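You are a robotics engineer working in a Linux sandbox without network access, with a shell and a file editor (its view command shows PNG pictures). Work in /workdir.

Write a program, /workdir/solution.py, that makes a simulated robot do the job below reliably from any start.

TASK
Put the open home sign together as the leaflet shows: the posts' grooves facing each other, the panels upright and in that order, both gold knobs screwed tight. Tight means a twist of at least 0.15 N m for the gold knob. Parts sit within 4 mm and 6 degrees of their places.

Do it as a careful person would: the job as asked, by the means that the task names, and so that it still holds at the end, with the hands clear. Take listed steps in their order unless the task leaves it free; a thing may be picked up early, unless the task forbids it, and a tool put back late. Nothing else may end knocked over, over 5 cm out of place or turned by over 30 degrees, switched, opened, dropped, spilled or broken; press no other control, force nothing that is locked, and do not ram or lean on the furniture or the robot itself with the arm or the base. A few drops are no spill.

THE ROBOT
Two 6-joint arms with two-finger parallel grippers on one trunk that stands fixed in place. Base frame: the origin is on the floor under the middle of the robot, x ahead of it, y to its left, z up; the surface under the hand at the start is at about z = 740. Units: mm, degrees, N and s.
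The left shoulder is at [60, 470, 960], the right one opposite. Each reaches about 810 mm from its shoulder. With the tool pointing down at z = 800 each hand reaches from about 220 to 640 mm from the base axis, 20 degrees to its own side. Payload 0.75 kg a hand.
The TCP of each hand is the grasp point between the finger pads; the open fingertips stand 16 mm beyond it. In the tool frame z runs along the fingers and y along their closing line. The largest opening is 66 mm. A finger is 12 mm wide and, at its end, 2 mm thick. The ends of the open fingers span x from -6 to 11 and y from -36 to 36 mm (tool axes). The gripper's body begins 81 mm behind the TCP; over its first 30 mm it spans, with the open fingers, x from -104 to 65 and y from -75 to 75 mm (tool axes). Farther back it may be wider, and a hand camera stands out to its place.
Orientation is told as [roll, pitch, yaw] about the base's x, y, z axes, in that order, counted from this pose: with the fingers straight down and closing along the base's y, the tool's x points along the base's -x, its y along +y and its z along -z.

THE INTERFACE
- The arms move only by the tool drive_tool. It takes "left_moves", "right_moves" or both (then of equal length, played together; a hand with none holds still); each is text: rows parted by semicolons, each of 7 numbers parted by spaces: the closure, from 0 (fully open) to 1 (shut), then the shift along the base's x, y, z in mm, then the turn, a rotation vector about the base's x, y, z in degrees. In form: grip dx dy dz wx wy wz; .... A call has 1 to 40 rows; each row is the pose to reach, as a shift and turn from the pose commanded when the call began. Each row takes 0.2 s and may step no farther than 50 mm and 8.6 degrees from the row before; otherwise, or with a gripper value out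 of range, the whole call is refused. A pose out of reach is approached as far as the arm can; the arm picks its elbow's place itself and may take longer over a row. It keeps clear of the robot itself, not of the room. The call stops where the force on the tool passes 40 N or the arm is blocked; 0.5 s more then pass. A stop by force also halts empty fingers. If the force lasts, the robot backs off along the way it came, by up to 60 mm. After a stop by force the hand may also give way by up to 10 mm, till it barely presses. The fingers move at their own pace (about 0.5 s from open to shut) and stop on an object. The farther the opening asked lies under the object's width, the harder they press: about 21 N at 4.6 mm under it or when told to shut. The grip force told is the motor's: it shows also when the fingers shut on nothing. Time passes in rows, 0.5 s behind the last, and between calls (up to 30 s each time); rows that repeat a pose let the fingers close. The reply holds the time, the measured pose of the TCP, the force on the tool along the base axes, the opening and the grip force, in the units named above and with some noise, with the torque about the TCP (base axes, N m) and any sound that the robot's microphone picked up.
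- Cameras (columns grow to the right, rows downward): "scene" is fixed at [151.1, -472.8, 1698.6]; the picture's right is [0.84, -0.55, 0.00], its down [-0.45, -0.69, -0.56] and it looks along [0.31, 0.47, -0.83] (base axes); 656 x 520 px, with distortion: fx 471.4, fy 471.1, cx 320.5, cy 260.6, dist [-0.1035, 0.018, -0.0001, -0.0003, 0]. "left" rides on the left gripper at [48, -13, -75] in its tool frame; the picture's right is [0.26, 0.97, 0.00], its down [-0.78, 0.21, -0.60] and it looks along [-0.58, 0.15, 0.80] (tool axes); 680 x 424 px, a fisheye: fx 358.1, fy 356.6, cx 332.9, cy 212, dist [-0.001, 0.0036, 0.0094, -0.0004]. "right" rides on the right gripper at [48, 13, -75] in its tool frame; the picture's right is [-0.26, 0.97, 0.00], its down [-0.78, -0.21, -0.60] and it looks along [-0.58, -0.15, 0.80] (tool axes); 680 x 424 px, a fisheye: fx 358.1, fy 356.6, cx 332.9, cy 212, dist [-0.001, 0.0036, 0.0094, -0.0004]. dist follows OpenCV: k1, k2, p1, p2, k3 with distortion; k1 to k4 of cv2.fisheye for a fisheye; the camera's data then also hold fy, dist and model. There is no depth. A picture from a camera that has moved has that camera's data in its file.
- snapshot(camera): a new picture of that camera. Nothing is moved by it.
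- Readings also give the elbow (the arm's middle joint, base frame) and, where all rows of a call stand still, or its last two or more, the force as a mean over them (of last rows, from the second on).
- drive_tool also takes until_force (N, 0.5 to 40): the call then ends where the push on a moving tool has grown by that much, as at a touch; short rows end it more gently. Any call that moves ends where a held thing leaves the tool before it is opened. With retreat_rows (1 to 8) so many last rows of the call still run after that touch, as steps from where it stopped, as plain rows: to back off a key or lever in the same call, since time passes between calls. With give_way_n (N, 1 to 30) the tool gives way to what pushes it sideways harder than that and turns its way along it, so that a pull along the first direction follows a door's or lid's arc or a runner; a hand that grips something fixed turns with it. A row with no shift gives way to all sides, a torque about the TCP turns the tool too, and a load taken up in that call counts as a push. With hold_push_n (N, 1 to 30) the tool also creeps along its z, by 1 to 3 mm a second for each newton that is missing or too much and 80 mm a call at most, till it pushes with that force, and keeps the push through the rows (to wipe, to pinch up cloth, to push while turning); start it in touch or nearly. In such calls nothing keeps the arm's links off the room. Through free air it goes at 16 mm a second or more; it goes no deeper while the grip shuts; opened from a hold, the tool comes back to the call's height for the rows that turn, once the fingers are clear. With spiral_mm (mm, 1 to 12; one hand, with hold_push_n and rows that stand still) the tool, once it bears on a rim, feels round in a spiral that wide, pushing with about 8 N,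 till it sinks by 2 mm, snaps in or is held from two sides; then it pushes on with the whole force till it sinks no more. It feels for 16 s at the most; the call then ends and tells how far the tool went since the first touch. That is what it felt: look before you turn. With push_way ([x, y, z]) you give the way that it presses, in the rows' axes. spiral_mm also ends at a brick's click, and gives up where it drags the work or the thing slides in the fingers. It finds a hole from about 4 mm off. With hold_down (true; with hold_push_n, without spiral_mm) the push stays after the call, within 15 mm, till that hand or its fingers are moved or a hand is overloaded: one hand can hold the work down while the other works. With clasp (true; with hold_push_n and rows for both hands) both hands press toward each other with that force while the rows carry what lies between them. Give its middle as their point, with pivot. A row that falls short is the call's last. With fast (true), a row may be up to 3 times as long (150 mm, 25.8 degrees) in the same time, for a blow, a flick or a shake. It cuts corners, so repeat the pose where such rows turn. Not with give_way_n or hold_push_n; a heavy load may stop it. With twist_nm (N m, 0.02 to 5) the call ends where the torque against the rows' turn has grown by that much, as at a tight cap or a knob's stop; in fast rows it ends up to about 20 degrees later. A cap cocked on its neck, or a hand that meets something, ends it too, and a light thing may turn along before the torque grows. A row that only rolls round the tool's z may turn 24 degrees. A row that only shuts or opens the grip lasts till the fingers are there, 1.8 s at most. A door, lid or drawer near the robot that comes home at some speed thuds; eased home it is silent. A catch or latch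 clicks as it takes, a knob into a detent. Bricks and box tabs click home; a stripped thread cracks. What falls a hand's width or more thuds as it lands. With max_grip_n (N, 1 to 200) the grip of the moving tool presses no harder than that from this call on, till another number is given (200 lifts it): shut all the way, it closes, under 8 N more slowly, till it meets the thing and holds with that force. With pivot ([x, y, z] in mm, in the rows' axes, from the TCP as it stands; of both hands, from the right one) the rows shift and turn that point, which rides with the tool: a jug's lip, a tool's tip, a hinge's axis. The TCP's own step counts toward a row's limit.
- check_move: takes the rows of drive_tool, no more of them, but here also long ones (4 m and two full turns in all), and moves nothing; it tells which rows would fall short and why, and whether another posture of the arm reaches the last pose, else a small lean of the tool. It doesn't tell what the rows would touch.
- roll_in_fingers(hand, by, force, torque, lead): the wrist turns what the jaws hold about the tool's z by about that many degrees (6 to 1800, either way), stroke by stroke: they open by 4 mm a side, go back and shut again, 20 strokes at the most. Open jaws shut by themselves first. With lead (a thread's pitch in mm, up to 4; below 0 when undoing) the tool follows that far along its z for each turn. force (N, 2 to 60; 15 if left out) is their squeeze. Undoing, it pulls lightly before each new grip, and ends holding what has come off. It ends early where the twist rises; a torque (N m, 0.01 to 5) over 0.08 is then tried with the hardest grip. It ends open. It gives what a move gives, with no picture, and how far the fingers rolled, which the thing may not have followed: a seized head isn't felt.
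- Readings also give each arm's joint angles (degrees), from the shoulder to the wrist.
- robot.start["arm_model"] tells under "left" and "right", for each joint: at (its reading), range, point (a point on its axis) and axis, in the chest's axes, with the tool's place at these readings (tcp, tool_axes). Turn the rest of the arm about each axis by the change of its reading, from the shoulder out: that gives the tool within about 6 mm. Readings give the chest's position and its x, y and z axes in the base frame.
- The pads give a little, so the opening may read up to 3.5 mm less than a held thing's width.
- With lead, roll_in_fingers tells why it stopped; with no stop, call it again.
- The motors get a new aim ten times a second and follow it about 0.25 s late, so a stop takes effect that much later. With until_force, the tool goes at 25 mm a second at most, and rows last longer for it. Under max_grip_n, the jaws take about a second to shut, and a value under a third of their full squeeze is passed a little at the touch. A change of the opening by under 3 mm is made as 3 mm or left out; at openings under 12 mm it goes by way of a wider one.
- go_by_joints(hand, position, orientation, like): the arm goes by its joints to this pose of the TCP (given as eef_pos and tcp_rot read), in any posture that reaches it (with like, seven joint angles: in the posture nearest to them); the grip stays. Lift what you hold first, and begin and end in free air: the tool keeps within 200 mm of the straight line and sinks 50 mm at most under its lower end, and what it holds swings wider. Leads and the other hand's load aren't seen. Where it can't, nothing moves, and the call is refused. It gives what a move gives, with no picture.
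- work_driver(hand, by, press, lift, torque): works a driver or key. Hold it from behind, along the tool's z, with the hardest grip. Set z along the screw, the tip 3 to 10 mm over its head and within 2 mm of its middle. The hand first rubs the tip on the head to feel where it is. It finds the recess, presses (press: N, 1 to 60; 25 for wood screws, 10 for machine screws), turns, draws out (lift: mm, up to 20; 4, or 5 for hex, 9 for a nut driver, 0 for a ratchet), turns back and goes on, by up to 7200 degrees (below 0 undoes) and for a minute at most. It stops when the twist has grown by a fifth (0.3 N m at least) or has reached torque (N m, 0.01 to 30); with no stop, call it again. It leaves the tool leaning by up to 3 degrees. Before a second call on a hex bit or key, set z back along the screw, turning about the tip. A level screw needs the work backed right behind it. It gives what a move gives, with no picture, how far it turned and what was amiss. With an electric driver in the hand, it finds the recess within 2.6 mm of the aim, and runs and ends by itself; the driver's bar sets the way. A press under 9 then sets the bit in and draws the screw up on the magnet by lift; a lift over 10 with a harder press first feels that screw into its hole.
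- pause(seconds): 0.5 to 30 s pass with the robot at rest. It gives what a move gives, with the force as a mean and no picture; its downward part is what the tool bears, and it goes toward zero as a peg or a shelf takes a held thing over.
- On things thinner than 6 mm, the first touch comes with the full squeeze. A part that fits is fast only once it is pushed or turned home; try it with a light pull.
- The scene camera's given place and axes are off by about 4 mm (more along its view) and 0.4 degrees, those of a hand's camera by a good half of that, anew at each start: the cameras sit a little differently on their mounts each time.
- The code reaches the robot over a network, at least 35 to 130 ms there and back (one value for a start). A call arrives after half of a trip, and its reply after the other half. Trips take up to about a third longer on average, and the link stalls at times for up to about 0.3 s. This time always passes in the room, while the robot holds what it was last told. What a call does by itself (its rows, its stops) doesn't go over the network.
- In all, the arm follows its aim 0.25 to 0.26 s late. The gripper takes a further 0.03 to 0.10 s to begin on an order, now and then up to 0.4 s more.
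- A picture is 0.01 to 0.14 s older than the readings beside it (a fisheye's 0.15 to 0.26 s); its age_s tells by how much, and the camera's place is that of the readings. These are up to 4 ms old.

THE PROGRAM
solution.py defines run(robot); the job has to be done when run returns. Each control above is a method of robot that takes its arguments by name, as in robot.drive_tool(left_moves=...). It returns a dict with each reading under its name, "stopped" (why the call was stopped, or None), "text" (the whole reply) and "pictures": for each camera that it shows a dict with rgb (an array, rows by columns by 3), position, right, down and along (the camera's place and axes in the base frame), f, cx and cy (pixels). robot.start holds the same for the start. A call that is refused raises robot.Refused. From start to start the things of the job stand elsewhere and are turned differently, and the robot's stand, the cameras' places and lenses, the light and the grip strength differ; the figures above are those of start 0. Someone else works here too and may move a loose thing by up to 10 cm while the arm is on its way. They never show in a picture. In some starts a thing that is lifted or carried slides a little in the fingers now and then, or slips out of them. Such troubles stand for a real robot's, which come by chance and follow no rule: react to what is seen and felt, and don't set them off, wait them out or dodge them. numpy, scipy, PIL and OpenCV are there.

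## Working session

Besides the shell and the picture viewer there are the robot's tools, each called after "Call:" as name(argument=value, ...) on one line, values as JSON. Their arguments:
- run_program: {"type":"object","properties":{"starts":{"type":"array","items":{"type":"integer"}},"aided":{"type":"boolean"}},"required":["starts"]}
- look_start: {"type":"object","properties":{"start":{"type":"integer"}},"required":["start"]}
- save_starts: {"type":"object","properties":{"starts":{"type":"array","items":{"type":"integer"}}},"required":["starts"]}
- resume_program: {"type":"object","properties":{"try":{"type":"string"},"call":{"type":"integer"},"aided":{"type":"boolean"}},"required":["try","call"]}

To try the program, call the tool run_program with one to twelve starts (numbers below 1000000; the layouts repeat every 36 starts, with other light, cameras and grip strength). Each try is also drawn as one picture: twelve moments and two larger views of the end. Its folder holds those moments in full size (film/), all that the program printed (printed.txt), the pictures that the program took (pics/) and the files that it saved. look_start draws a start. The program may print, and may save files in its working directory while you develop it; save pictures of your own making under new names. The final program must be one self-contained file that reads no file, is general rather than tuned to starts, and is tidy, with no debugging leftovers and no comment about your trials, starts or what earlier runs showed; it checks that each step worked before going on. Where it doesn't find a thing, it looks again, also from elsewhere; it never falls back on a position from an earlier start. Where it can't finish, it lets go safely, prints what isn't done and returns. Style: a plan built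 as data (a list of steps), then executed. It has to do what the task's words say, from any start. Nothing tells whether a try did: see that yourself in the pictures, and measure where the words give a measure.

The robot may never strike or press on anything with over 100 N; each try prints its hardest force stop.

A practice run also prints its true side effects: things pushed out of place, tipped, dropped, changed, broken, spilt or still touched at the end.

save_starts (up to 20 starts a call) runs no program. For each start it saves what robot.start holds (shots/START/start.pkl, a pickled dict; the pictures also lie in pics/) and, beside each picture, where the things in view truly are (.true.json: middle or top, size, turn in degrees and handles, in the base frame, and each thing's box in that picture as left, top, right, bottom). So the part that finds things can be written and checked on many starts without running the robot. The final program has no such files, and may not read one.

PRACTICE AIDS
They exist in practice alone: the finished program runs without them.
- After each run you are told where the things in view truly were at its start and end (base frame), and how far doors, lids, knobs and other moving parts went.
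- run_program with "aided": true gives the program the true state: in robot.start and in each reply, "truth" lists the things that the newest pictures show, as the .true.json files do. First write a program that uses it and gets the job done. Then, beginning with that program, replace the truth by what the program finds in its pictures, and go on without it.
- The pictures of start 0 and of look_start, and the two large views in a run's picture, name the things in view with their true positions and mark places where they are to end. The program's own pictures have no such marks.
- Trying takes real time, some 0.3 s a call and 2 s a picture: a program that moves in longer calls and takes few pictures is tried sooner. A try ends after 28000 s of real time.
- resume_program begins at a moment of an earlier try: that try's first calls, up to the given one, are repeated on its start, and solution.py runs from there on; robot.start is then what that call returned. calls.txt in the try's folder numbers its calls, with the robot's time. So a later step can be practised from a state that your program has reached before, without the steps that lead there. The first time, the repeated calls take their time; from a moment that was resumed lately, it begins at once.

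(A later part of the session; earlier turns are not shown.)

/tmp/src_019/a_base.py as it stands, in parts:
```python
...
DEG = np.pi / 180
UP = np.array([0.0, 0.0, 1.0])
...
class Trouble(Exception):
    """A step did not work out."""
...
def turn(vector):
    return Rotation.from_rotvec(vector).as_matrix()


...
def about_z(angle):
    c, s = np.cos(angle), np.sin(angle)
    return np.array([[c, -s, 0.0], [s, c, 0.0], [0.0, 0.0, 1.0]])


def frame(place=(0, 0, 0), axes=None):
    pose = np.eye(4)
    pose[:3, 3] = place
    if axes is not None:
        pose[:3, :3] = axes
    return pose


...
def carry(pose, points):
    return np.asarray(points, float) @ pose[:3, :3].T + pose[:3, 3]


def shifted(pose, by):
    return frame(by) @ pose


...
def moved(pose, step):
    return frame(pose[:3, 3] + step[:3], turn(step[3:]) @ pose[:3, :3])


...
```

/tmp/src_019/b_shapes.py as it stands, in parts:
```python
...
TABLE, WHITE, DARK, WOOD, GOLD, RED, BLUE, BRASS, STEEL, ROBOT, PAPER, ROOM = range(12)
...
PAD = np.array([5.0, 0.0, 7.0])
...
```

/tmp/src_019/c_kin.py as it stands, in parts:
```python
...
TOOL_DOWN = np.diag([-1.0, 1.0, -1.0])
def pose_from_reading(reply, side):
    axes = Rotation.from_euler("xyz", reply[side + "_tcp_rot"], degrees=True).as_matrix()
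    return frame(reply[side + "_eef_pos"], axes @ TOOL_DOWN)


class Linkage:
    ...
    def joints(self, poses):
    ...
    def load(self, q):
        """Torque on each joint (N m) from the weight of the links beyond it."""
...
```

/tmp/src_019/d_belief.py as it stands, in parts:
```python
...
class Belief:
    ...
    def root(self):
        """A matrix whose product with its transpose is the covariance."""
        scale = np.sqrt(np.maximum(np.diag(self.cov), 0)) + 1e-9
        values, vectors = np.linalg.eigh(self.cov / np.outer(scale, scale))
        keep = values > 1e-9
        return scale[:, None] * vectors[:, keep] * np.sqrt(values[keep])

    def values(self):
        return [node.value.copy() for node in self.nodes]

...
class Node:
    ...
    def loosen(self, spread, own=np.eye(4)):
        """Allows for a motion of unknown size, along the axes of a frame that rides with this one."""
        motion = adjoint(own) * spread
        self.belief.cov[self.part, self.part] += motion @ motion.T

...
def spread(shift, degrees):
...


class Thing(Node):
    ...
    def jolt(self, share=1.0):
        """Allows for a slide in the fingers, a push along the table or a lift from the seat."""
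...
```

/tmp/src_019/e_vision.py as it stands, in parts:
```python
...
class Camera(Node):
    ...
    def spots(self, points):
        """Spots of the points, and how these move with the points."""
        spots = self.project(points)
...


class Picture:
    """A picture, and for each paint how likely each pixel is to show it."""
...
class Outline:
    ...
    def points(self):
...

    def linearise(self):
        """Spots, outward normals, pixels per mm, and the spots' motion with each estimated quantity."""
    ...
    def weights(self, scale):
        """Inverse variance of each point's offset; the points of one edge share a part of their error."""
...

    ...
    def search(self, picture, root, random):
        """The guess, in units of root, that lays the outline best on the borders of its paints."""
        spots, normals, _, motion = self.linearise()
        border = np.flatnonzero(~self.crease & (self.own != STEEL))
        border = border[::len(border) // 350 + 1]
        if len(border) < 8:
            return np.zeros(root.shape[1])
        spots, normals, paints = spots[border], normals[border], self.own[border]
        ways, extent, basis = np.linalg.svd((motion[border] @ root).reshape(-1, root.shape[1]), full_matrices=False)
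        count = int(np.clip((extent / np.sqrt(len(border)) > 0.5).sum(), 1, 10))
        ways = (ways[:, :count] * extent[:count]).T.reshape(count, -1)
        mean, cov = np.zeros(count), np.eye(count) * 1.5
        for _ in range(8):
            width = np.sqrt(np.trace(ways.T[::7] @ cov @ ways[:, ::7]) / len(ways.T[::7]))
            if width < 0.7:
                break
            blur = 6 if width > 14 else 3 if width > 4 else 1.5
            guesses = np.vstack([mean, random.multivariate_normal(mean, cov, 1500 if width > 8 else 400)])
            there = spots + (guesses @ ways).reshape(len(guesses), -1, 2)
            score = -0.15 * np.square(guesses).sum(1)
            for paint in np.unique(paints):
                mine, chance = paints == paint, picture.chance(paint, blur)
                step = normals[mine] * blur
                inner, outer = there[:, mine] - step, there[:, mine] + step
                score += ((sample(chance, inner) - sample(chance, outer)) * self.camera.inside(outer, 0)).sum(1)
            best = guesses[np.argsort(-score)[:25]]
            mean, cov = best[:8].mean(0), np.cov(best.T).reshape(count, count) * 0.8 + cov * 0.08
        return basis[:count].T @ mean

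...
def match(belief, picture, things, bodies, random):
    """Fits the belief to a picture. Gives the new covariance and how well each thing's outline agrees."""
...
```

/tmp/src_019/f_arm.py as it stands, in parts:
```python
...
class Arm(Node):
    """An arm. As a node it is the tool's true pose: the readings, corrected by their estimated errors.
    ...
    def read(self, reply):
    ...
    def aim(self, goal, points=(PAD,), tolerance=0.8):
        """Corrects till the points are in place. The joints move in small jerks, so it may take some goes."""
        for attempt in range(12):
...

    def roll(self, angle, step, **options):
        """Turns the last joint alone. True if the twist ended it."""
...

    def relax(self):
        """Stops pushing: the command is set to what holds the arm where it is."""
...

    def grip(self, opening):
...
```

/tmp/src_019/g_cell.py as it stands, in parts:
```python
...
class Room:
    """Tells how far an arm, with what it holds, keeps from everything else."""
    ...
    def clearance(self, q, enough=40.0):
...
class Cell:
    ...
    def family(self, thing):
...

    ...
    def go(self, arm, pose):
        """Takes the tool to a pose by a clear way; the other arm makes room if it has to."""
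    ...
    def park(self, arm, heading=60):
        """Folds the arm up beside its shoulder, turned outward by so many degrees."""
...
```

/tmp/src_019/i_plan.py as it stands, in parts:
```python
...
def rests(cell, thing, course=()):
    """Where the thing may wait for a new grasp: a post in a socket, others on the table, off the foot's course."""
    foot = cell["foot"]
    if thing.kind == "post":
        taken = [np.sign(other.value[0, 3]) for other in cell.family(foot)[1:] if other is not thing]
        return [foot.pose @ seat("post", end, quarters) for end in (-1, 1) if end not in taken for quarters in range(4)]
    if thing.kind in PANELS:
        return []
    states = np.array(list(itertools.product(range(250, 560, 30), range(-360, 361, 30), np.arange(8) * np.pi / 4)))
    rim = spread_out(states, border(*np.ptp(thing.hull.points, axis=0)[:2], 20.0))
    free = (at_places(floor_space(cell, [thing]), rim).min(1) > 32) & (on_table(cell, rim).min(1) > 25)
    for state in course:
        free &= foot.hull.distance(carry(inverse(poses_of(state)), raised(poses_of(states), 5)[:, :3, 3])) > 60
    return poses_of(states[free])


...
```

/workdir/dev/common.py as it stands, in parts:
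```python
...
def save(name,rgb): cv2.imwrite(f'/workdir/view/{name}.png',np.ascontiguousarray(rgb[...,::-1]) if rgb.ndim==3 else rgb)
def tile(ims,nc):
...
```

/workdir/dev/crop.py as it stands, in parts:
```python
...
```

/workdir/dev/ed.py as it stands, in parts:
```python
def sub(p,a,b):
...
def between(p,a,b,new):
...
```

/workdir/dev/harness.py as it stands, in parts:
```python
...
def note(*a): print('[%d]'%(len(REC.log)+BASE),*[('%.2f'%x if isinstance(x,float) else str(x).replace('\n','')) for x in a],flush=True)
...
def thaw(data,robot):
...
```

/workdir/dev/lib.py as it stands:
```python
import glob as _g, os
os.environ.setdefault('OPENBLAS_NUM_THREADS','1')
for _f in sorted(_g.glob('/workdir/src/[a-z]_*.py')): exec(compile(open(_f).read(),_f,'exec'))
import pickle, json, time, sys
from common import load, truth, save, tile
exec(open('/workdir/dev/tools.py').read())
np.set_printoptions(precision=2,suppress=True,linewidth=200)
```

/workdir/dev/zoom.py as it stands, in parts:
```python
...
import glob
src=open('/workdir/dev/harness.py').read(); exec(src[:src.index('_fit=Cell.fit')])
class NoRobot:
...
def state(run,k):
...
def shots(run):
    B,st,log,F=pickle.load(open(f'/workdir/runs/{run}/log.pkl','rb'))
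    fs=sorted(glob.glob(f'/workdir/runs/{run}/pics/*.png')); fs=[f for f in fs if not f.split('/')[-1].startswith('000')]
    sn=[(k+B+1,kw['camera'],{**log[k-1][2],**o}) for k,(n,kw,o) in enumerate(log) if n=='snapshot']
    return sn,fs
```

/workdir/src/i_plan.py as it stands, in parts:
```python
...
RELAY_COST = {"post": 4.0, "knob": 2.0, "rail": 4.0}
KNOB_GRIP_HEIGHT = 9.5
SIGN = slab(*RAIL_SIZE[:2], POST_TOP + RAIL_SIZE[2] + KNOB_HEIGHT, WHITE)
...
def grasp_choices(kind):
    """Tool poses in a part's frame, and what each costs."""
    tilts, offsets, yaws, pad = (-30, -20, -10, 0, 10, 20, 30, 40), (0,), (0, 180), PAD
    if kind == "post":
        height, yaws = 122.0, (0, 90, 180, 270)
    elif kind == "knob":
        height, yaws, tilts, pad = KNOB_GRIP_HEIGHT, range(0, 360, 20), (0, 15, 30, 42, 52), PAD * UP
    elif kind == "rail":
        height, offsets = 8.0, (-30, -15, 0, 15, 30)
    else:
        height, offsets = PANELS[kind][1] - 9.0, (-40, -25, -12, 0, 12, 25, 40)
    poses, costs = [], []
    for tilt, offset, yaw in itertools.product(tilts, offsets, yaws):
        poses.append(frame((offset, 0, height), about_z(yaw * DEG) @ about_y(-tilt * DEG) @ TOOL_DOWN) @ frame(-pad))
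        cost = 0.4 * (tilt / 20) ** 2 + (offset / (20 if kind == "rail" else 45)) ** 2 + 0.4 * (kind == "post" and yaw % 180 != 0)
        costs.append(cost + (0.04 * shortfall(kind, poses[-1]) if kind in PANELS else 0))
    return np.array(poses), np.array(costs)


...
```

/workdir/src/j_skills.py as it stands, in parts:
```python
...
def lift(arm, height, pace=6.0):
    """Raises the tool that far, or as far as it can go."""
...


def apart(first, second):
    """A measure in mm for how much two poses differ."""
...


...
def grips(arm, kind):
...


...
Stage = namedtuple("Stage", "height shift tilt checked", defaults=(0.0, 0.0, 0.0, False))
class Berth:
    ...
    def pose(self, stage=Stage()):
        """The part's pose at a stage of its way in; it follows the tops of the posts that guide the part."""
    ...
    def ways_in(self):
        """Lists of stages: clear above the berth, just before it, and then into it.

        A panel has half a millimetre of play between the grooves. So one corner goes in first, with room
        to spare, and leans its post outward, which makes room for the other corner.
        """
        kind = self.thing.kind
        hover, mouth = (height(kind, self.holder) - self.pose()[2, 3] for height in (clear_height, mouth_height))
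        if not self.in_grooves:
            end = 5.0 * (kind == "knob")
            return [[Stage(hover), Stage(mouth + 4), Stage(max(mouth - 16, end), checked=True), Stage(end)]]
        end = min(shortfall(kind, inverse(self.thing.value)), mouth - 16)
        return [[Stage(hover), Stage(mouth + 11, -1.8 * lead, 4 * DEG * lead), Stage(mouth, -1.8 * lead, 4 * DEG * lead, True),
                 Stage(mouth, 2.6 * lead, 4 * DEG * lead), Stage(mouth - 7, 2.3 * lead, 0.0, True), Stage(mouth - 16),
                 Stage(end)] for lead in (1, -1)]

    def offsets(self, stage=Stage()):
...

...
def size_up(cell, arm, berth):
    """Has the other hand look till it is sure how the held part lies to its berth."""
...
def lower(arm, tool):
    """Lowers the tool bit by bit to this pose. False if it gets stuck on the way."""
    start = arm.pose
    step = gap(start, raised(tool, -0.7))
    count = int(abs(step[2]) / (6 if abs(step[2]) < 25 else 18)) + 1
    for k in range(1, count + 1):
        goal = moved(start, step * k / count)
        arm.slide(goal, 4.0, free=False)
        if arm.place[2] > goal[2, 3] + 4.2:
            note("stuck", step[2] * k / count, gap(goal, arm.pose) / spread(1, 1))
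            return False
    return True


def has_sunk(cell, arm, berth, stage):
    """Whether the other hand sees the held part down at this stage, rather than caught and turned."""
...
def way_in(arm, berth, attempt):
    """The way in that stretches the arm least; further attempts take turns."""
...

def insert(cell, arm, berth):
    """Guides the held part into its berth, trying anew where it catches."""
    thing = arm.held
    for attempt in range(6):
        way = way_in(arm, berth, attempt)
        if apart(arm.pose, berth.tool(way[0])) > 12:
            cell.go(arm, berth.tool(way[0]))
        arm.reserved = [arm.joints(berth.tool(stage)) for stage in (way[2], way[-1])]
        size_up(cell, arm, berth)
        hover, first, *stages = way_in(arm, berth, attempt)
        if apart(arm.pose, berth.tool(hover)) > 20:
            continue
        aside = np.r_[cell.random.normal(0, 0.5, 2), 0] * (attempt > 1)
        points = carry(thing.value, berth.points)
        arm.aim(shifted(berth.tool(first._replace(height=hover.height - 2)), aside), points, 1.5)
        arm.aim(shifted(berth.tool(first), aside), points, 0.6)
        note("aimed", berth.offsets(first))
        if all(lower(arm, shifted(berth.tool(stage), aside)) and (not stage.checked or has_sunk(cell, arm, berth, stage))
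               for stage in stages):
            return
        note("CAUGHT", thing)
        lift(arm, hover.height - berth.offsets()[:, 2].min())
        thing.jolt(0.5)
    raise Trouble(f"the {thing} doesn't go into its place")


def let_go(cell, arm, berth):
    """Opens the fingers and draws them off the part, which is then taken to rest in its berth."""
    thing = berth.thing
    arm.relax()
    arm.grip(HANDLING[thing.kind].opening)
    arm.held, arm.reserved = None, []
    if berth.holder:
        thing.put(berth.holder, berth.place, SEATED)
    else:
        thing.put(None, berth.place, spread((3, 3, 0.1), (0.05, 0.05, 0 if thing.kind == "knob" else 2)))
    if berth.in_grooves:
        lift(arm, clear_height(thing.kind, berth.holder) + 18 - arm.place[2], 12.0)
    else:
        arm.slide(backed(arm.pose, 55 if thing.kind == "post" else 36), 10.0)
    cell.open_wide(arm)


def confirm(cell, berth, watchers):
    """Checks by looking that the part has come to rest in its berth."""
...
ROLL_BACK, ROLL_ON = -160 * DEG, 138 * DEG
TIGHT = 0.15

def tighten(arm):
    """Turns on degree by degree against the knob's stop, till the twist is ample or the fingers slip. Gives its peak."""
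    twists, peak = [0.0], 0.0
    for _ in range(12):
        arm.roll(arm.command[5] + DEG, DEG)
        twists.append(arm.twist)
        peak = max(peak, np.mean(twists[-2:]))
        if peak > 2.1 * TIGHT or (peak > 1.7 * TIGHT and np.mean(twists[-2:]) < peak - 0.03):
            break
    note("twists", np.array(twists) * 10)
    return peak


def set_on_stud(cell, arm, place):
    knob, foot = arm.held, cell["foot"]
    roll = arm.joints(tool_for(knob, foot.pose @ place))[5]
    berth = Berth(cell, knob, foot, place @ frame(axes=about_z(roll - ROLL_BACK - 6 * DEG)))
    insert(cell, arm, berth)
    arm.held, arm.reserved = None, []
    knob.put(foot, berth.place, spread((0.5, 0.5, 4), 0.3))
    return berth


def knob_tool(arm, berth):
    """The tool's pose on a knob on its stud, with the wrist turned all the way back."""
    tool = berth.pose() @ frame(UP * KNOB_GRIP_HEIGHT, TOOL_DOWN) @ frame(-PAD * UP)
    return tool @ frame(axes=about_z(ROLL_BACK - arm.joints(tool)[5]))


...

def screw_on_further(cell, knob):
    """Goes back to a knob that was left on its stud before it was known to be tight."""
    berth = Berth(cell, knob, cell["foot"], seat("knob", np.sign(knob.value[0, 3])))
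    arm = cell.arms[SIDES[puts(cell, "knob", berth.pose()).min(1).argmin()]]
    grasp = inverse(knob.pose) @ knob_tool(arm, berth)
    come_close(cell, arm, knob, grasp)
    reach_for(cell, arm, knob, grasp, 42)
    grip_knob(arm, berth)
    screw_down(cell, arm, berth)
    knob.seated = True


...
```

```bash
cd /workdir; sed -i "s/fs=sorted(glob.glob(f'\/workdir\/runs\/{run}\/pics\/\*.png'));/fs=sorted(glob.glob(f'\/workdir\/runs\/{run}\/pics\/*.png'),key=lambda f:int(f.split('\/')[-1].split('_')[0]));/" dev/zoom.py
cat > dev/t12.py <<'E'
from zoom import *
H=[];names='slabz goldz goldsize length width pxdark pxgold crease'.split(); N=len(names); A=np.zeros((N,N)); b=np.zeros(N); n=0
for run in sys.argv[1:]:
    B,st,log,F=pickle.load(open(f'/workdir/runs/{run}/log.pkl','rb'))
    sn,fs=shots(run); a=np.zeros((N,N)); bb=np.zeros(N)
    for (call,cam,rep),f in zip(sn,fs):
        if not(st[3][0]<call<st[5][0]) or cam=='scene': continue
        cell=thaw(st[4][1],NoRobot()); arm=cell.arms[cam]
        for x in cell.arms.values(): x.read(rep)
        foot=cell['foot']; foot.loosen(spread(2,0.5))
        pic=Picture(arm.camera,cv2.imread(f)[...,::-1])
        cov,m=match(cell.belief,pic,[foot],cell.bodies,cell.random)
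        if m[foot].points<150 or m[foot].share<0.7: continue
        o=pic.outline; P=o.points(); spots,slopes=arm.camera.spots(P); _,nrm,scale,_=o.linearise()
        g=np.einsum('ni,nij->nj',nrm,slopes); gl=g@foot.pose[:3,:3]; L=o.local; gold=o.own==GOLD; top=L[:,2]>23.9
        cen=np.c_[np.sign(L[:,0])*100,0*L[:,0]]; rel=(L[:,:2]-cen)/16.4
        S=np.c_[gl[:,2]*~gold*L[:,2]/24,gl[:,2]*gold,(gl[:,:2]*rel).sum(1)*gold,gl[:,0]*L[:,0]/135*~gold,gl[:,1]*L[:,1]/50*~gold,~gold&~o.crease,gold,o.crease].astype(float)
        J=np.c_[g,np.cross(P-foot.place,g)]
        w=(np.abs(o.miss)<1.3)*(o.clarity>0.3)*o.weights(scale)
        X=np.c_[J,S]; M=X.T@(X*w[:,None]); v=X.T@(w*o.miss); M[:6,:6]+=np.diag(1/np.r_[[1.5]*3,[0.003]*3]**2)
        K=M[6:,:6]@np.linalg.inv(M[:6,:6]); a+=M[6:,6:]-K@M[:6,6:]; bb+=v[6:]-K@v[:6]; n+=1
    print(run,n,np.linalg.solve(a+np.eye(N)*.1,bb)); A+=a; b+=bb
print(names); print(np.linalg.solve(A,b),np.sqrt(np.diag(np.linalg.inv(A))))
E
python dev/t12.py 020_start7 020_start6 020_start4 020_start3 020_start0 020_start11 020_start8;  python dev/crop.py 020_start7 8 22 354,14,765 221 224 235 272
```

```text
020_start7 6 [-0.   0.5 -0.8 -0.5 -0.2  0.3  0.6 -0.4]
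020_start6 7 [ 0.2  0.4 -1.   0.2  0.1 -0.3  1.  -1. ]
020_start4 7 [0. 0. 0. 0. 0. 0. 0. 0.]
020_start3 8 [-0.6  0.3  0.   0.1 -0.1  0.2 -0.4  0. ]
020_start0 9 [ 0.6  0.2 -0.5  0.6  0.3 -0.7  0.4  0. ]
020_start11 10 [ 0.4  0.4 -0.6  0.2  0.6 -0.7  0.5  0. ]
020_start8 12 [ 0.7  0.7 -1.2 -1.6 -0.4  0.2  1.1  0. ]
['slabz', 'goldz', 'goldsize', 'length', 'width', 'pxdark', 'pxgold', 'crease']
[ 0.1  0.5 -0.8 -0.2 -0.   0.   0.6 -0.5] [0.5 0.5 0.1 0.3 0.3 0.3 0.1 0.4]
```

View /workdir/view/s.png

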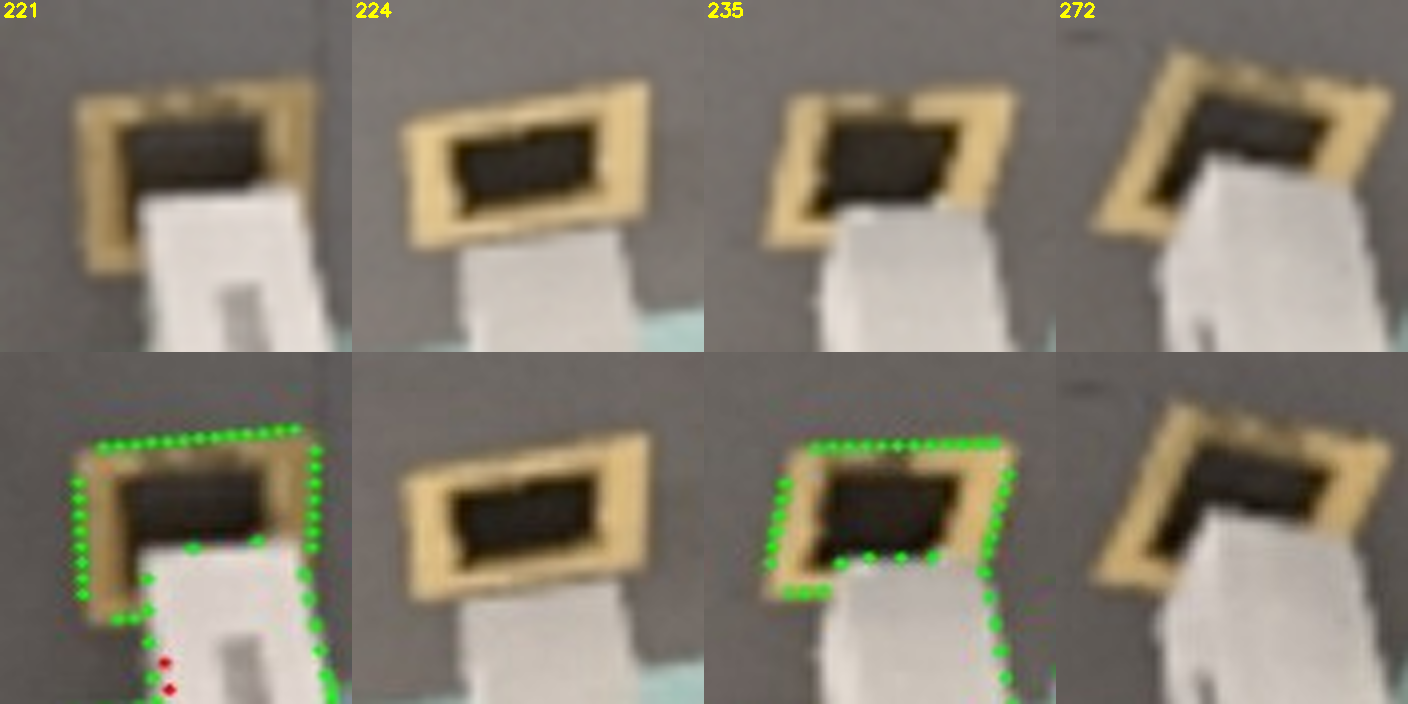

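```bash
cd /workdir; cat > dev/t13.py <<'E'
from zoom import *
np.set_printoptions(precision=2)
for run in sys.argv[1:]:
    cell,B,log=state(run,0)
    for side,arm in cell.arms.items():
        L=arm.link; C=pose_from_reading(cell.robot.start,side); q0=L.joints(C); D=[]; seg=0; cq0=q0
        for n,kw,o in log:
            if n!='drive_tool' or side+'_moves' not in kw: continue
            rows=np.array([r.split() for r in kw[side+'_moves'].split(';')],float)
            Cs=[moved(C,r[1:]*spread(1,1)) for r in rows]; cq=L.joints(np.array([C]+Cs))
            P=pose_from_reading(o,side); q=L.joints(P); C=Cs[-1]
            if o['stopped']: break
            dq=q-q0
            if len(rows)>=6 and len(rows)<14 and np.allclose(rows[-2],rows[-3]):
                D.append((cq[-2]-q,np.sign(dq)*(np.abs(dq)>0.1*DEG),L.load(q),dq))
            q0=q
        if len(D)<25: continue
        R,W,T,dq=(np.array(a) for a in zip(*D)); out=[]
        for j in range(6):
            m=W[:,j]!=0; X=np.c_[W[m,j],T[m,j]*(j in(1,2)),np.ones(m.sum())]; y=R[m,j]/DEG; w=np.ones(len(y))
            for _ in range(8):
                p=np.linalg.lstsq(X*w[:,None],y*w,rcond=None)[0]; r=y-X@p; w=1/np.sqrt(1+(r/0.05)**2)
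            model=(Arm.FRICTION+Arm.FRICTION_BY_LOAD*np.abs(T[m]).mean(0))[j]/DEG
            out.append('%.2f/%.2f(%.2f)'%(p[0],model,1.48*np.median(np.abs(r)))+(' s%.2f'%-p[1] if j in(1,2) else ''))
        print(run[-7:],side[0],len(D),' '.join(out))
E
python dev/t13.py 020_start{0,1,3,4,5,6,7,8,11}
```

```text
_start0 l 66 0.05/0.12(0.15) 0.81/0.78(0.45) s0.24 0.06/0.30(0.45) s-0.80 0.12/0.15(0.60) 0.27/0.19(0.82) 0.06/0.12(1.18)
_start0 r 132 0.20/0.12(0.28) 0.77/0.76(0.88) s0.18 0.44/0.30(1.22) s-0.92 0.29/0.15(1.38) 0.16/0.19(1.55) 0.14/0.12(1.47)
_start1 l 81 0.11/0.12(0.29) 0.78/0.77(0.53) s0.47 0.28/0.30(0.94) s-0.75 0.14/0.15(0.48) 0.19/0.19(1.41) -0.01/0.12(0.61)
_start1 r 89 0.20/0.12(0.67) 0.84/0.76(1.01) s0.51 0.14/0.30(0.70) s-1.54 0.11/0.15(1.74) 0.09/0.19(1.93) 0.06/0.12(0.68)
_start3 l 99 0.44/0.12(0.25) 0.79/0.76(0.70) s0.55 0.13/0.30(0.61) s-1.20 0.07/0.15(1.13) 0.01/0.19(0.53) 0.21/0.12(1.44)
_start3 r 118 0.16/0.12(0.53) 1.06/0.76(0.78) s0.33 0.40/0.30(1.06) s-0.92 0.25/0.15(1.93) 0.44/0.19(1.19) 0.02/0.12(1.48)
_start4 l 44 0.11/0.12(0.44) 0.94/0.78(0.26) s0.26 0.16/0.30(0.56) s-0.41 0.08/0.15(0.57) 0.13/0.19(0.49) 0.45/0.12(0.55)
_start4 r 30 0.11/0.12(0.31) 0.89/0.81(0.26) s0.45 0.23/0.30(0.48) s-0.51 0.82/0.15(1.27) 0.08/0.19(0.61) 0.37/0.12(0.68)
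_start5 l 57 0.11/0.12(0.19) 0.83/0.79(0.56) s0.02 0.26/0.30(0.74) s-0.25 -0.00/0.15(1.41) 0.49/0.19(0.95) 0.30/0.12(1.24)
_start5 r 30 0.03/0.12(0.25) 0.87/0.70(0.52) s0.16 0.23/0.30(0.39) s-0.14 0.26/0.15(1.05) 0.35/0.19(1.06) 0.43/0.12(1.27)
_start6 l 60 0.01/0.12(0.20) 0.89/0.78(0.55) s0.28 0.26/0.30(1.23) s0.41 0.06/0.15(1.56) 0.27/0.19(1.33) 0.19/0.12(1.65)
_start6 r 86 -0.01/0.12(0.66) 0.92/0.77(0.42) s0.36 0.28/0.30(0.58) s-0.95 0.96/0.15(1.67) 0.16/0.19(0.83) 0.60/0.12(1.54)
_start7 l 173 0.33/0.12(0.52) 0.82/0.78(0.36) s0.19 0.19/0.30(0.63) s-0.45 0.52/0.15(1.41) 0.11/0.19(0.56) 0.16/0.12(0.66)
_start7 r 153 0.11/0.12(0.62) 0.78/0.70(0.68) s0.11 0.33/0.30(0.95) s-0.60 -0.31/0.15(1.60) 0.34/0.19(1.16) -0.21/0.12(1.51)
_start8 l 78 -0.05/0.12(0.30) 1.01/0.72(1.07) s0.50 0.75/0.30(1.00) s-2.25 -0.40/0.15(0.99) 0.12/0.19(1.86) 0.37/0.12(0.95)
_start8 r 123 0.27/0.12(0.27) 0.92/0.79(0.52) s0.13 0.39/0.30(0.52) s-1.07 0.50/0.15(1.87) 0.32/0.19(0.55) 0.15/0.12(2.13)
start11 l 109 -0.05/0.12(0.41) 0.88/0.78(0.65) s0.34 0.21/0.30(0.93) s-0.95 0.21/0.15(1.44) 0.19/0.19(0.85) 0.06/0.12(1.05)
start11 r 116 -0.01/0.12(0.56) 1.17/0.76(0.71) s0.34 0.29/0.30(0.80) s-1.10 0.06/0.15(1.17) -0.09/0.19(0.96) -0.07/0.12(1.23)
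```

```bash
cd /workdir; cat > dev/t13.py <<'E'
from zoom import *
from scipy.optimize import least_squares
np.set_printoptions(precision=2)
ALL=[]
for run in sys.argv[1:]:
    cell,B,log=state(run,0)
    for side,arm in cell.arms.items():
        L=arm.link; C0=C=pose_from_reading(cell.robot.start,side); q0=L.joints(C); D=[]
        for n,kw,o in log:
            if n!='drive_tool' or side+'_moves' not in kw: continue
            rows=np.array([r.split() for r in kw[side+'_moves'].split(';')],float)
            Cs=[moved(C,r[1:]*spread(1,1)) for r in rows]
            P=pose_from_reading(o,side); q=L.joints(P); C=Cs[-1]
            if o['stopped']: break
            dq=q-q0
            if len(rows)>=6 and np.allclose(rows[-2],rows[-3]) and (len(rows)<12):
                D.append((Cs[-2],q,np.sign(dq)*(np.abs(dq)>0.06*DEG),L.load(q),dq))
            q0=q
        if len(D)<25: continue
        Cs,Q,W,T,dq=(np.array(a) for a in zip(*D)); T=T-T.mean(0)
        def res(p):
            X=Cs.copy(); X[:,:3,3]+=p[:3]; X[:,:3,:3]=X[:,:3,:3]@turn(p[3:6]*DEG)
            r=(L.joints(X)-Q)/DEG-W*p[6:12]+(Arm.SAG/DEG+np.r_[0,p[12:14],0,0,0])*(T+L.load(Q.mean(0)))-W*T*Arm.FRICTION_BY_LOAD/DEG-np.r_[0,p[14:16],0,0,0]
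            return r*(W!=0)
        s=least_squares(lambda p:res(p).ravel(),np.zeros(16),loss='soft_l1',f_scale=0.05); r=res(s.x)
        print(run[-7:],side[0],len(D),'fric',s.x[6:12],'model',(Arm.FRICTION+Arm.FRICTION_BY_LOAD*L.load(Q.mean(0)))/DEG,'sag',s.x[12:16],'sd',np.array([1.48*np.median(np.abs(r[W[:,j]!=0,j])) for j in range(6)]))
E
python dev/t13.py 020_start{0,1,3,4,5,6,7,8,11}
```

```text
_start0 l 60 fric [0.09 0.8  0.2  0.08 0.13 0.05] model [0.12 0.81 0.3  0.15 0.19 0.12] sag [-0.04  0.54 -0.22  1.86] sd [0.1  0.17 0.27 0.27 0.16 0.19]
_start0 r 125 fric [0.13 0.8  0.25 0.09 0.12 0.05] model [0.12 0.78 0.3  0.15 0.19 0.12] sag [-0.02  0.06 -0.15  0.14] sd [0.08 0.13 0.16 0.12 0.21 0.18]
_start1 l 79 fric [0.11 0.82 0.36 0.07 0.23 0.01] model [0.12 0.79 0.3  0.15 0.19 0.12] sag [ 0.01 -0.06  0.07 -0.27] sd [0.08 0.11 0.24 0.16 0.19 0.18]
_start1 r 83 fric [0.14 0.82 0.33 0.11 0.15 0.06] model [0.12 0.79 0.3  0.15 0.19 0.12] sag [ 0.01 -0.05  0.02 -0.29] sd [0.07 0.11 0.16 0.18 0.22 0.21]
_start3 l 94 fric [0.09 0.82 0.26 0.05 0.15 0.08] model [0.12 0.79 0.3  0.15 0.19 0.12] sag [0.03 0.05 0.07 0.3 ] sd [0.08 0.13 0.22 0.17 0.18 0.21]
_start3 r 113 fric [0.15 0.84 0.23 0.15 0.18 0.11] model [0.12 0.78 0.3  0.15 0.19 0.12] sag [0.01 0.01 0.04 0.05] sd [0.09 0.12 0.19 0.19 0.19 0.19]
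_start4 l 42 fric [0.09 0.8  0.28 0.04 0.19 0.02] model [0.12 0.81 0.3  0.15 0.19 0.12] sag [-0.    0.14  0.05  0.43] sd [0.06 0.16 0.21 0.16 0.2  0.23]
_start4 r 25 fric [0.1  0.85 0.22 0.13 0.18 0.1 ] model [0.12 0.84 0.3  0.15 0.19 0.12] sag [-0.    0.04 -0.11  0.08] sd [0.03 0.12 0.38 0.13 0.23 0.18]
_start5 l 57 fric [0.11 0.83 0.3  0.04 0.18 0.01] model [0.12 0.81 0.3  0.15 0.19 0.12] sag [-0.04  0.12 -0.43  0.51] sd [0.08 0.17 0.25 0.15 0.23 0.25]
_start5 r 26 fric [0.12 0.86 0.23 0.1  0.12 0.06] model [0.12 0.73 0.3  0.15 0.19 0.12] sag [ 0.04 -0.11  0.4  -0.44] sd [0.09 0.19 0.17 0.13 0.11 0.18]
_start6 l 58 fric [0.1  0.83 0.36 0.11 0.2  0.05] model [0.12 0.78 0.3  0.15 0.19 0.12] sag [-0.    0.17 -0.14  0.67] sd [0.08 0.21 0.22 0.21 0.21 0.16]
_start6 r 78 fric [0.14 0.81 0.3  0.1  0.18 0.03] model [0.12 0.79 0.3  0.15 0.19 0.12] sag [-0.01  0.07 -0.05  0.16] sd [0.1  0.17 0.39 0.17 0.2  0.26]
_start7 l 170 fric [0.13 0.8  0.34 0.07 0.15 0.04] model [0.12 0.8  0.3  0.15 0.19 0.12] sag [-0.01  0.22 -0.02  0.69] sd [0.07 0.17 0.25 0.18 0.23 0.17]
_start7 r 144 fric [0.13 0.8  0.39 0.09 0.19 0.08] model [0.12 0.74 0.3  0.15 0.19 0.12] sag [-0.05 -0.02 -0.31 -0.16] sd [0.11 0.11 0.18 0.21 0.21 0.24]
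_start8 l 77 fric [0.11 0.77 0.35 0.13 0.2  0.05] model [0.12 0.75 0.3  0.15 0.19 0.12] sag [-0.02  0.06 -0.08  0.13] sd [0.1  0.15 0.2  0.17 0.14 0.18]
_start8 r 118 fric [0.14 0.88 0.38 0.15 0.17 0.12] model [0.12 0.81 0.3  0.15 0.19 0.12] sag [-0.02  0.19 -0.26  0.7 ] sd [0.09 0.14 0.24 0.21 0.24 0.22]
start11 l 102 fric [0.08 0.81 0.2  0.07 0.17 0.05] model [0.12 0.82 0.3  0.15 0.19 0.12] sag [ 0.    0.26 -0.01  1.02] sd [0.12 0.27 0.43 0.23 0.36 0.17]
start11 r 112 fric [0.1  0.85 0.37 0.07 0.15 0.07] model [0.12 0.77 0.3  0.15 0.19 0.12] sag [-0.01  0.05 -0.18  0.19] sd [0.09 0.15 0.27 0.14 0.23 0.19]
```

```bash
cd /workdir; cat > /tmp/e3.py <<'E'
import sys; sys.path.insert(0,'/workdir/dev')
from ed import *
J='src/j_skills.py'
between(J,'def insert(','def let_go(','''def feel_in(cell, arm, berth, stages, asides):
    """Tries the way in, aiming aside by each of these in turn and against the arm's drift. True once the part is in."""
    first, points, drifts = stages[0], carry(arm.held.value, berth.points), [np.zeros(3)]
    for aside in asides:
        aside = aside - np.mean(drifts, 0)
        arm.aim(shifted(berth.tool(first), aside), points, 0.6)
        note("aimed", berth.offsets(first), aside)
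        for stage in stages[1:]:
            if not lower(arm, shifted(berth.tool(stage), aside * (stage is stages[1]))):
                drifts.append(np.clip(berth.offsets(stage).mean(0) - aside, -2, 2) * (1, 1, 0))
                break
            if stage.checked and not has_sunk(cell, arm, berth, stage):
                return False
        else:
            return True
        lift(arm, -berth.offsets(first)[:, 2].min())
    return False


def insert(cell, arm, berth):
    """Guides the held part into its berth, trying anew where it catches."""
    thing = arm.held
    for attempt in range(6):
        way = way_in(arm, berth, attempt)
        if apart(arm.pose, berth.tool(way[0])) > 12:
            cell.go(arm, berth.tool(way[0]))
        arm.reserved = [arm.joints(berth.tool(stage)) for stage in (way[2], way[-1])]
        size_up(cell, arm, berth)
        hover, *stages = way_in(arm, berth, attempt)
        if apart(arm.pose, berth.tool(hover)) > 20:
            continue
        if thing.kind == "post":
            radii = [0, 0, 1.1, 1.1, 1.1, 1.1] if attempt % 2 == 0 else [0] + [1.8] * 6
        else:
            radii = [0.7 * (attempt > 1)]
        asides = [about_z(attempt + k * (2 * np.pi / 4 if attempt % 2 == 0 else 2 * np.pi / 6))[0] * radius for k, radius in enumerate(radii)]
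        arm.aim(berth.tool(stages[0]._replace(height=hover.height - 2)), carry(thing.value, berth.points), 1.5)
        if feel_in(cell, arm, berth, stages, asides):
            return
        note("CAUGHT", thing)
        lift(arm, hover.height - berth.offsets()[:, 2].min())
        thing.jolt(0.5)
    raise Trouble(f"the {thing} doesn't go into its place")


''')
sub(J,'''        if thing.kind == "post":
            radii = [0, 0, 1.1, 1.1, 1.1, 1.1] if attempt % 2 == 0 else [0] + [1.8] * 6
        else:
            radii = [0.7 * (attempt > 1)]
        asides = [about_z(attempt + k * (2 * np.pi / 4 if attempt % 2 == 0 else 2 * np.pi / 6))[0] * radius for k, radius in enumerate(radii)]
''','''        radii = np.array([0, 0, 1, 1, 1, 1, 1]) * (1.1 + 0.6 * (attempt % 2)) if thing.kind == "post" else [0.7 * (attempt > 1)]
        asides = [about_z(2.4 * (attempt + k))[0] * radius for k, radius in enumerate(radii)]
''')
sub(J,'Stage(mouth + 4), Stage(max','Stage(mouth + 3), Stage(max')
sub(J,'(6 if abs(step[2]) < 25 else 18)','(4.5 if abs(step[2]) < 25 else 18)')
between(J,'def tighten(arm):','def set_on_stud(','''def tighten(arm):
    """Turns on degree by degree against a stop, till the twist is ample or the fingers slip. Gives its peak."""
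    twists, peak = [0.0], 0.0
    for _ in range(9):
        arm.roll(arm.command[5] + DEG, DEG)
        twists.append(arm.twist)
        peak = max(peak, np.mean(twists[-2:]))
        if peak > 2.1 * TIGHT or (peak > 1.6 * TIGHT and np.mean(twists[-2:]) < peak - 0.03):
            break
    note("twists", np.array(twists) * 10)
    return peak


def stroke(arm):
    """Turns the gripped knob as far as the wrist goes. True if it comes to a stop and withstands the twist."""
    for end in (ROLL_BACK + ROLL_ON) / 2, ROLL_ON:
        if arm.roll(end, 4 * DEG, twist_nm=0.7 * TIGHT) or arm.twist > TIGHT:
            return tighten(arm) > 1.5 * TIGHT
    return False


''')
between(J,'def knob_tool(','def screw_on_further(','''def knob_tool(arm, berth, height=KNOB_GRIP_HEIGHT + 2.5):
    """The tool's pose on a knob on its stud, with the wrist turned all the way back."""
    tool = berth.pose() @ frame(UP * height, TOOL_DOWN) @ frame(-PAD * UP)
    return tool @ frame(axes=about_z(ROLL_BACK - arm.joints(tool)[5]))


def grip_knob(arm, berth, *height):
    arm.relax()
    arm.grip(42)
    arm.roll(ROLL_BACK, 22 * DEG)
    arm.aim(knob_tool(arm, berth, *height), [PAD * UP], 0.9)
    arm.grip(0)
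    note("stroke", arm.opening, arm.place - knob_tool(arm, berth)[:3, 3])


def screw_down(cell, arm, berth):
    """Turns the knob between the fingers down its stud, stroke by stroke, till it is tight.

    A stop that comes before the thread can have run out counts only if a higher grip meets it again.
    """
    knob, doubted = berth.thing, False
    if min(Room(arm, cell.family(berth.holder)).clearance(np.r_[arm.q[:5], roll]) for roll in np.arange(-3, 3.1, 0.5)) < 15:
        cell.park(arm.other)
    for count in range(16):
        if not grips(arm, "knob"):
            raise Trouble(f"the {knob} has come off its stud")
        tight = stroke(arm)
        if tight and (doubted or count * (ROLL_ON - ROLL_BACK) > 5.5 * 2 * np.pi):
            let_go(cell, arm, berth)
            confirm(cell, berth, [arm.other, arm])
            return
        doubted = tight
        grip_knob(arm, berth, KNOB_GRIP_HEIGHT + 2.5 + 1.5 * doubted)
    raise Trouble(f"the {knob} doesn't get tight")


''')
sub('src/i_plan.py','height, offsets = 8.0, (-30','height, offsets = 10.0, (-30')
sub('src/i_plan.py','KNOB_GRIP_HEIGHT = 9.5','KNOB_GRIP_HEIGHT = 10.5')
s=open('/workdir/'+J).read().replace('KNOB_GRIP_HEIGHT + 2.5','KNOB_GRIP_HEIGHT + 1.5'); open('/workdir/'+J,'w').write(s)
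sub('src/e_vision.py','''        ways, extent, basis = np.linalg.svd((motion[border] @ root).reshape(-1, root.shape[1]), full_matrices=False)
        count = int(np.clip((extent / np.sqrt(len(border)) > 0.5).sum(), 1, 10))
        ways = (ways[:, :count] * extent[:count]).T.reshape(count, -1)
''','''        motion = (motion[border] @ root).reshape(-1, root.shape[1])
        extent, basis = np.linalg.eigh(motion.T @ motion / len(border))
        count = int(np.clip((extent > 0.25).sum(), 1, 10))
        basis = basis[:, -count:]
        ways = (motion @ basis).T
''')
sub('src/e_vision.py','return basis[:count].T @ mean','return basis @ mean')
E
python /tmp/e3.py
cat > dev/t14.py <<'E'
from zoom import *
for r in ['020_start1','020_start4','020_start5']:
    cell,B,log=state(r,'end'); print(np.isnan(cell.belief.cov).any(),any(np.isnan(v).any() for v in cell.belief.values()),np.linalg.eigvalsh(cell.belief.cov)[[0,-1]])
E
python dev/t14.py; dev/n.sh 020_start2 0 70 "xxx" | cut -c1-250;  dev/n.sh 020_start10 0 80 "xxx" | cut -c1-250; dev/n.sh 020_start8 0 50 "xxx" | cut -c1-250
```

```text
False False [-0. 36.]
False False [-0. 36.]
False False [-0. 36.]
[0] STEP 0 find the parts
[4] found leaflet 0.88 False
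[4] found stand 0.37 False
[4] astray scene [block] seen 0
[4] astray scene [block] seen 0
[4] astray scene [block] seen 0
[4] found foot 0.45 False
[4] found rail 0.98 False
[4] found first knob 0.94 False
[4] found second knob 0.59 False
[8] astray scene [block, first post] seen 0
[14] astray left [stand, foot, second knob, red panel] seen 2
[14] astray left [block] seen 0
[14] jolted block 118:0.14 114:0.92 [-6.8 0.1 0. -0. 0. 23. ]
[14] astray left [second knob] seen 0
[14] astray left [second knob] seen 0
[17] TROUBLE the camera of the left arm doesn't find the table's things
[23] astray scene [block] seen 0
[23] astray scene [block] seen 0
[27] astray scene [first post, second post] seen 0
[27] astray scene [second post] seen 0
[27] astray scene [first post] seen 0
[30] astray left [second knob] seen 3
[30] found block 0.64 False
[30] astray left [second knob] seen 0
[30] astray left [second knob] seen 0
[65] jolted rail 55:0.67 55:0.85 [ 0.7 -0.3 -0. 0. -0. -0.6]
[66] foof 0.5,7.0,-0.1/0 | rair -0.3,8.0,0.1/-0 | firk 2.7,6.6,0.4/0 | seck 6.2,272.5,0.5/0 | firp -0.3,7.4,0.7/1 | secp -0.8,7.3,0.8/1 | whiw 4.0,6.1,0.1/0 | blub 4.2,6.
[66] cpu 33 t 167
[66] STEP 1 set the foot within reach
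[66] TROUBLE there is no way to get the foot within reach
[70] TROUBLE there is no way to get the foot within reach
[0] STEP 0 find the parts
[4] found leaflet 0.87 False
[4] found block 0.76 False
[4] found foot 0.81 False
[4] found rail 0.97 False
[4] found first knob 0.94 False
[4] found second knob 0.84 False
[25] TROUBLE the camera of the right arm doesn't find the table's things
[43] jolted blue panel 88:0.77 108:0.99 [-0.1 0.4 -0.2 0.3 -0.2 -0.2]
[43] found stand 0.49 False
[79] astray right [second knob] seen 7
[79] astray right [second knob] seen 0
[79] astray right [second knob] seen 0
[80] foof -3.1,4.5,-0.1/0 | rair -5.3,6.2,-0.0/1 | firk -2.9,5.6,0.5/0 | seck -3.0,3.9,0.4/0 | firp -3.9,5.6,1.0/0 | secp -3.1,5.4,0.9/0 | whiw -1.8,3.0,0.2/-0 | blub -0.
[80] cpu 47 t 206
[80] STEP 1 set the foot within reach
[80] TROUBLE there is no way to get the foot within reach
[0] STEP 0 find the parts
[4] found leaflet 0.75 False
[4] found block 0.66 False
[4] found foot 0.49 False
[4] found rail 0.96 False
[4] found first knob 0.91 False
[4] found second knob 0.45 False
[17] astray left [first knob, second knob] seen 4
[20] astray left [foot] seen 6
[23] astray left [foot] seen 5
[25] TROUBLE the camera of the right arm doesn't find the table's things
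[43] found stand 0.41 False
```

```bash
cd /workdir; python - <<'E'
import sys; sys.path.insert(0,'/workdir/dev')
from zoom import *
ims=[]
for r,ks in (('020_start2',(0,1)),('020_start10',(0,)),('020_start8',(0,))):
    sn,fs=shots(r)
    for k in ks: ims.append(cv2.imread(fs[k])[...,::-1]); print(r,sn[k][:2])
save('s',tile(ims,2))
sn,fs=shots('020_start10'); print([s[:2] for s in sn])
E
```

```text
020_start2 (4, 'scene')
020_start2 (8, 'scene')
020_start10 (4, 'scene')
020_start8 (4, 'scene')
[(4, 'scene'), (8, 'scene'), (11, 'left'), (14, 'left'), (17, 'left'), (20, 'left'), (24, 'left'), (30, 'scene'), (34, 'scene'), (37, 'left'), (40, 'left'), (43, 'right'), (48, 'scene'), (51, 'left'), (54, 'left'), (57, 'left'), (60, 'left'), (63, 'left'), (67, 'right'), (70, 'right'), (73, 'right'), (76, 'right'), (79, 'right'), (84, 'scene'), (88, 'scene'), (92, 'scene')]
```

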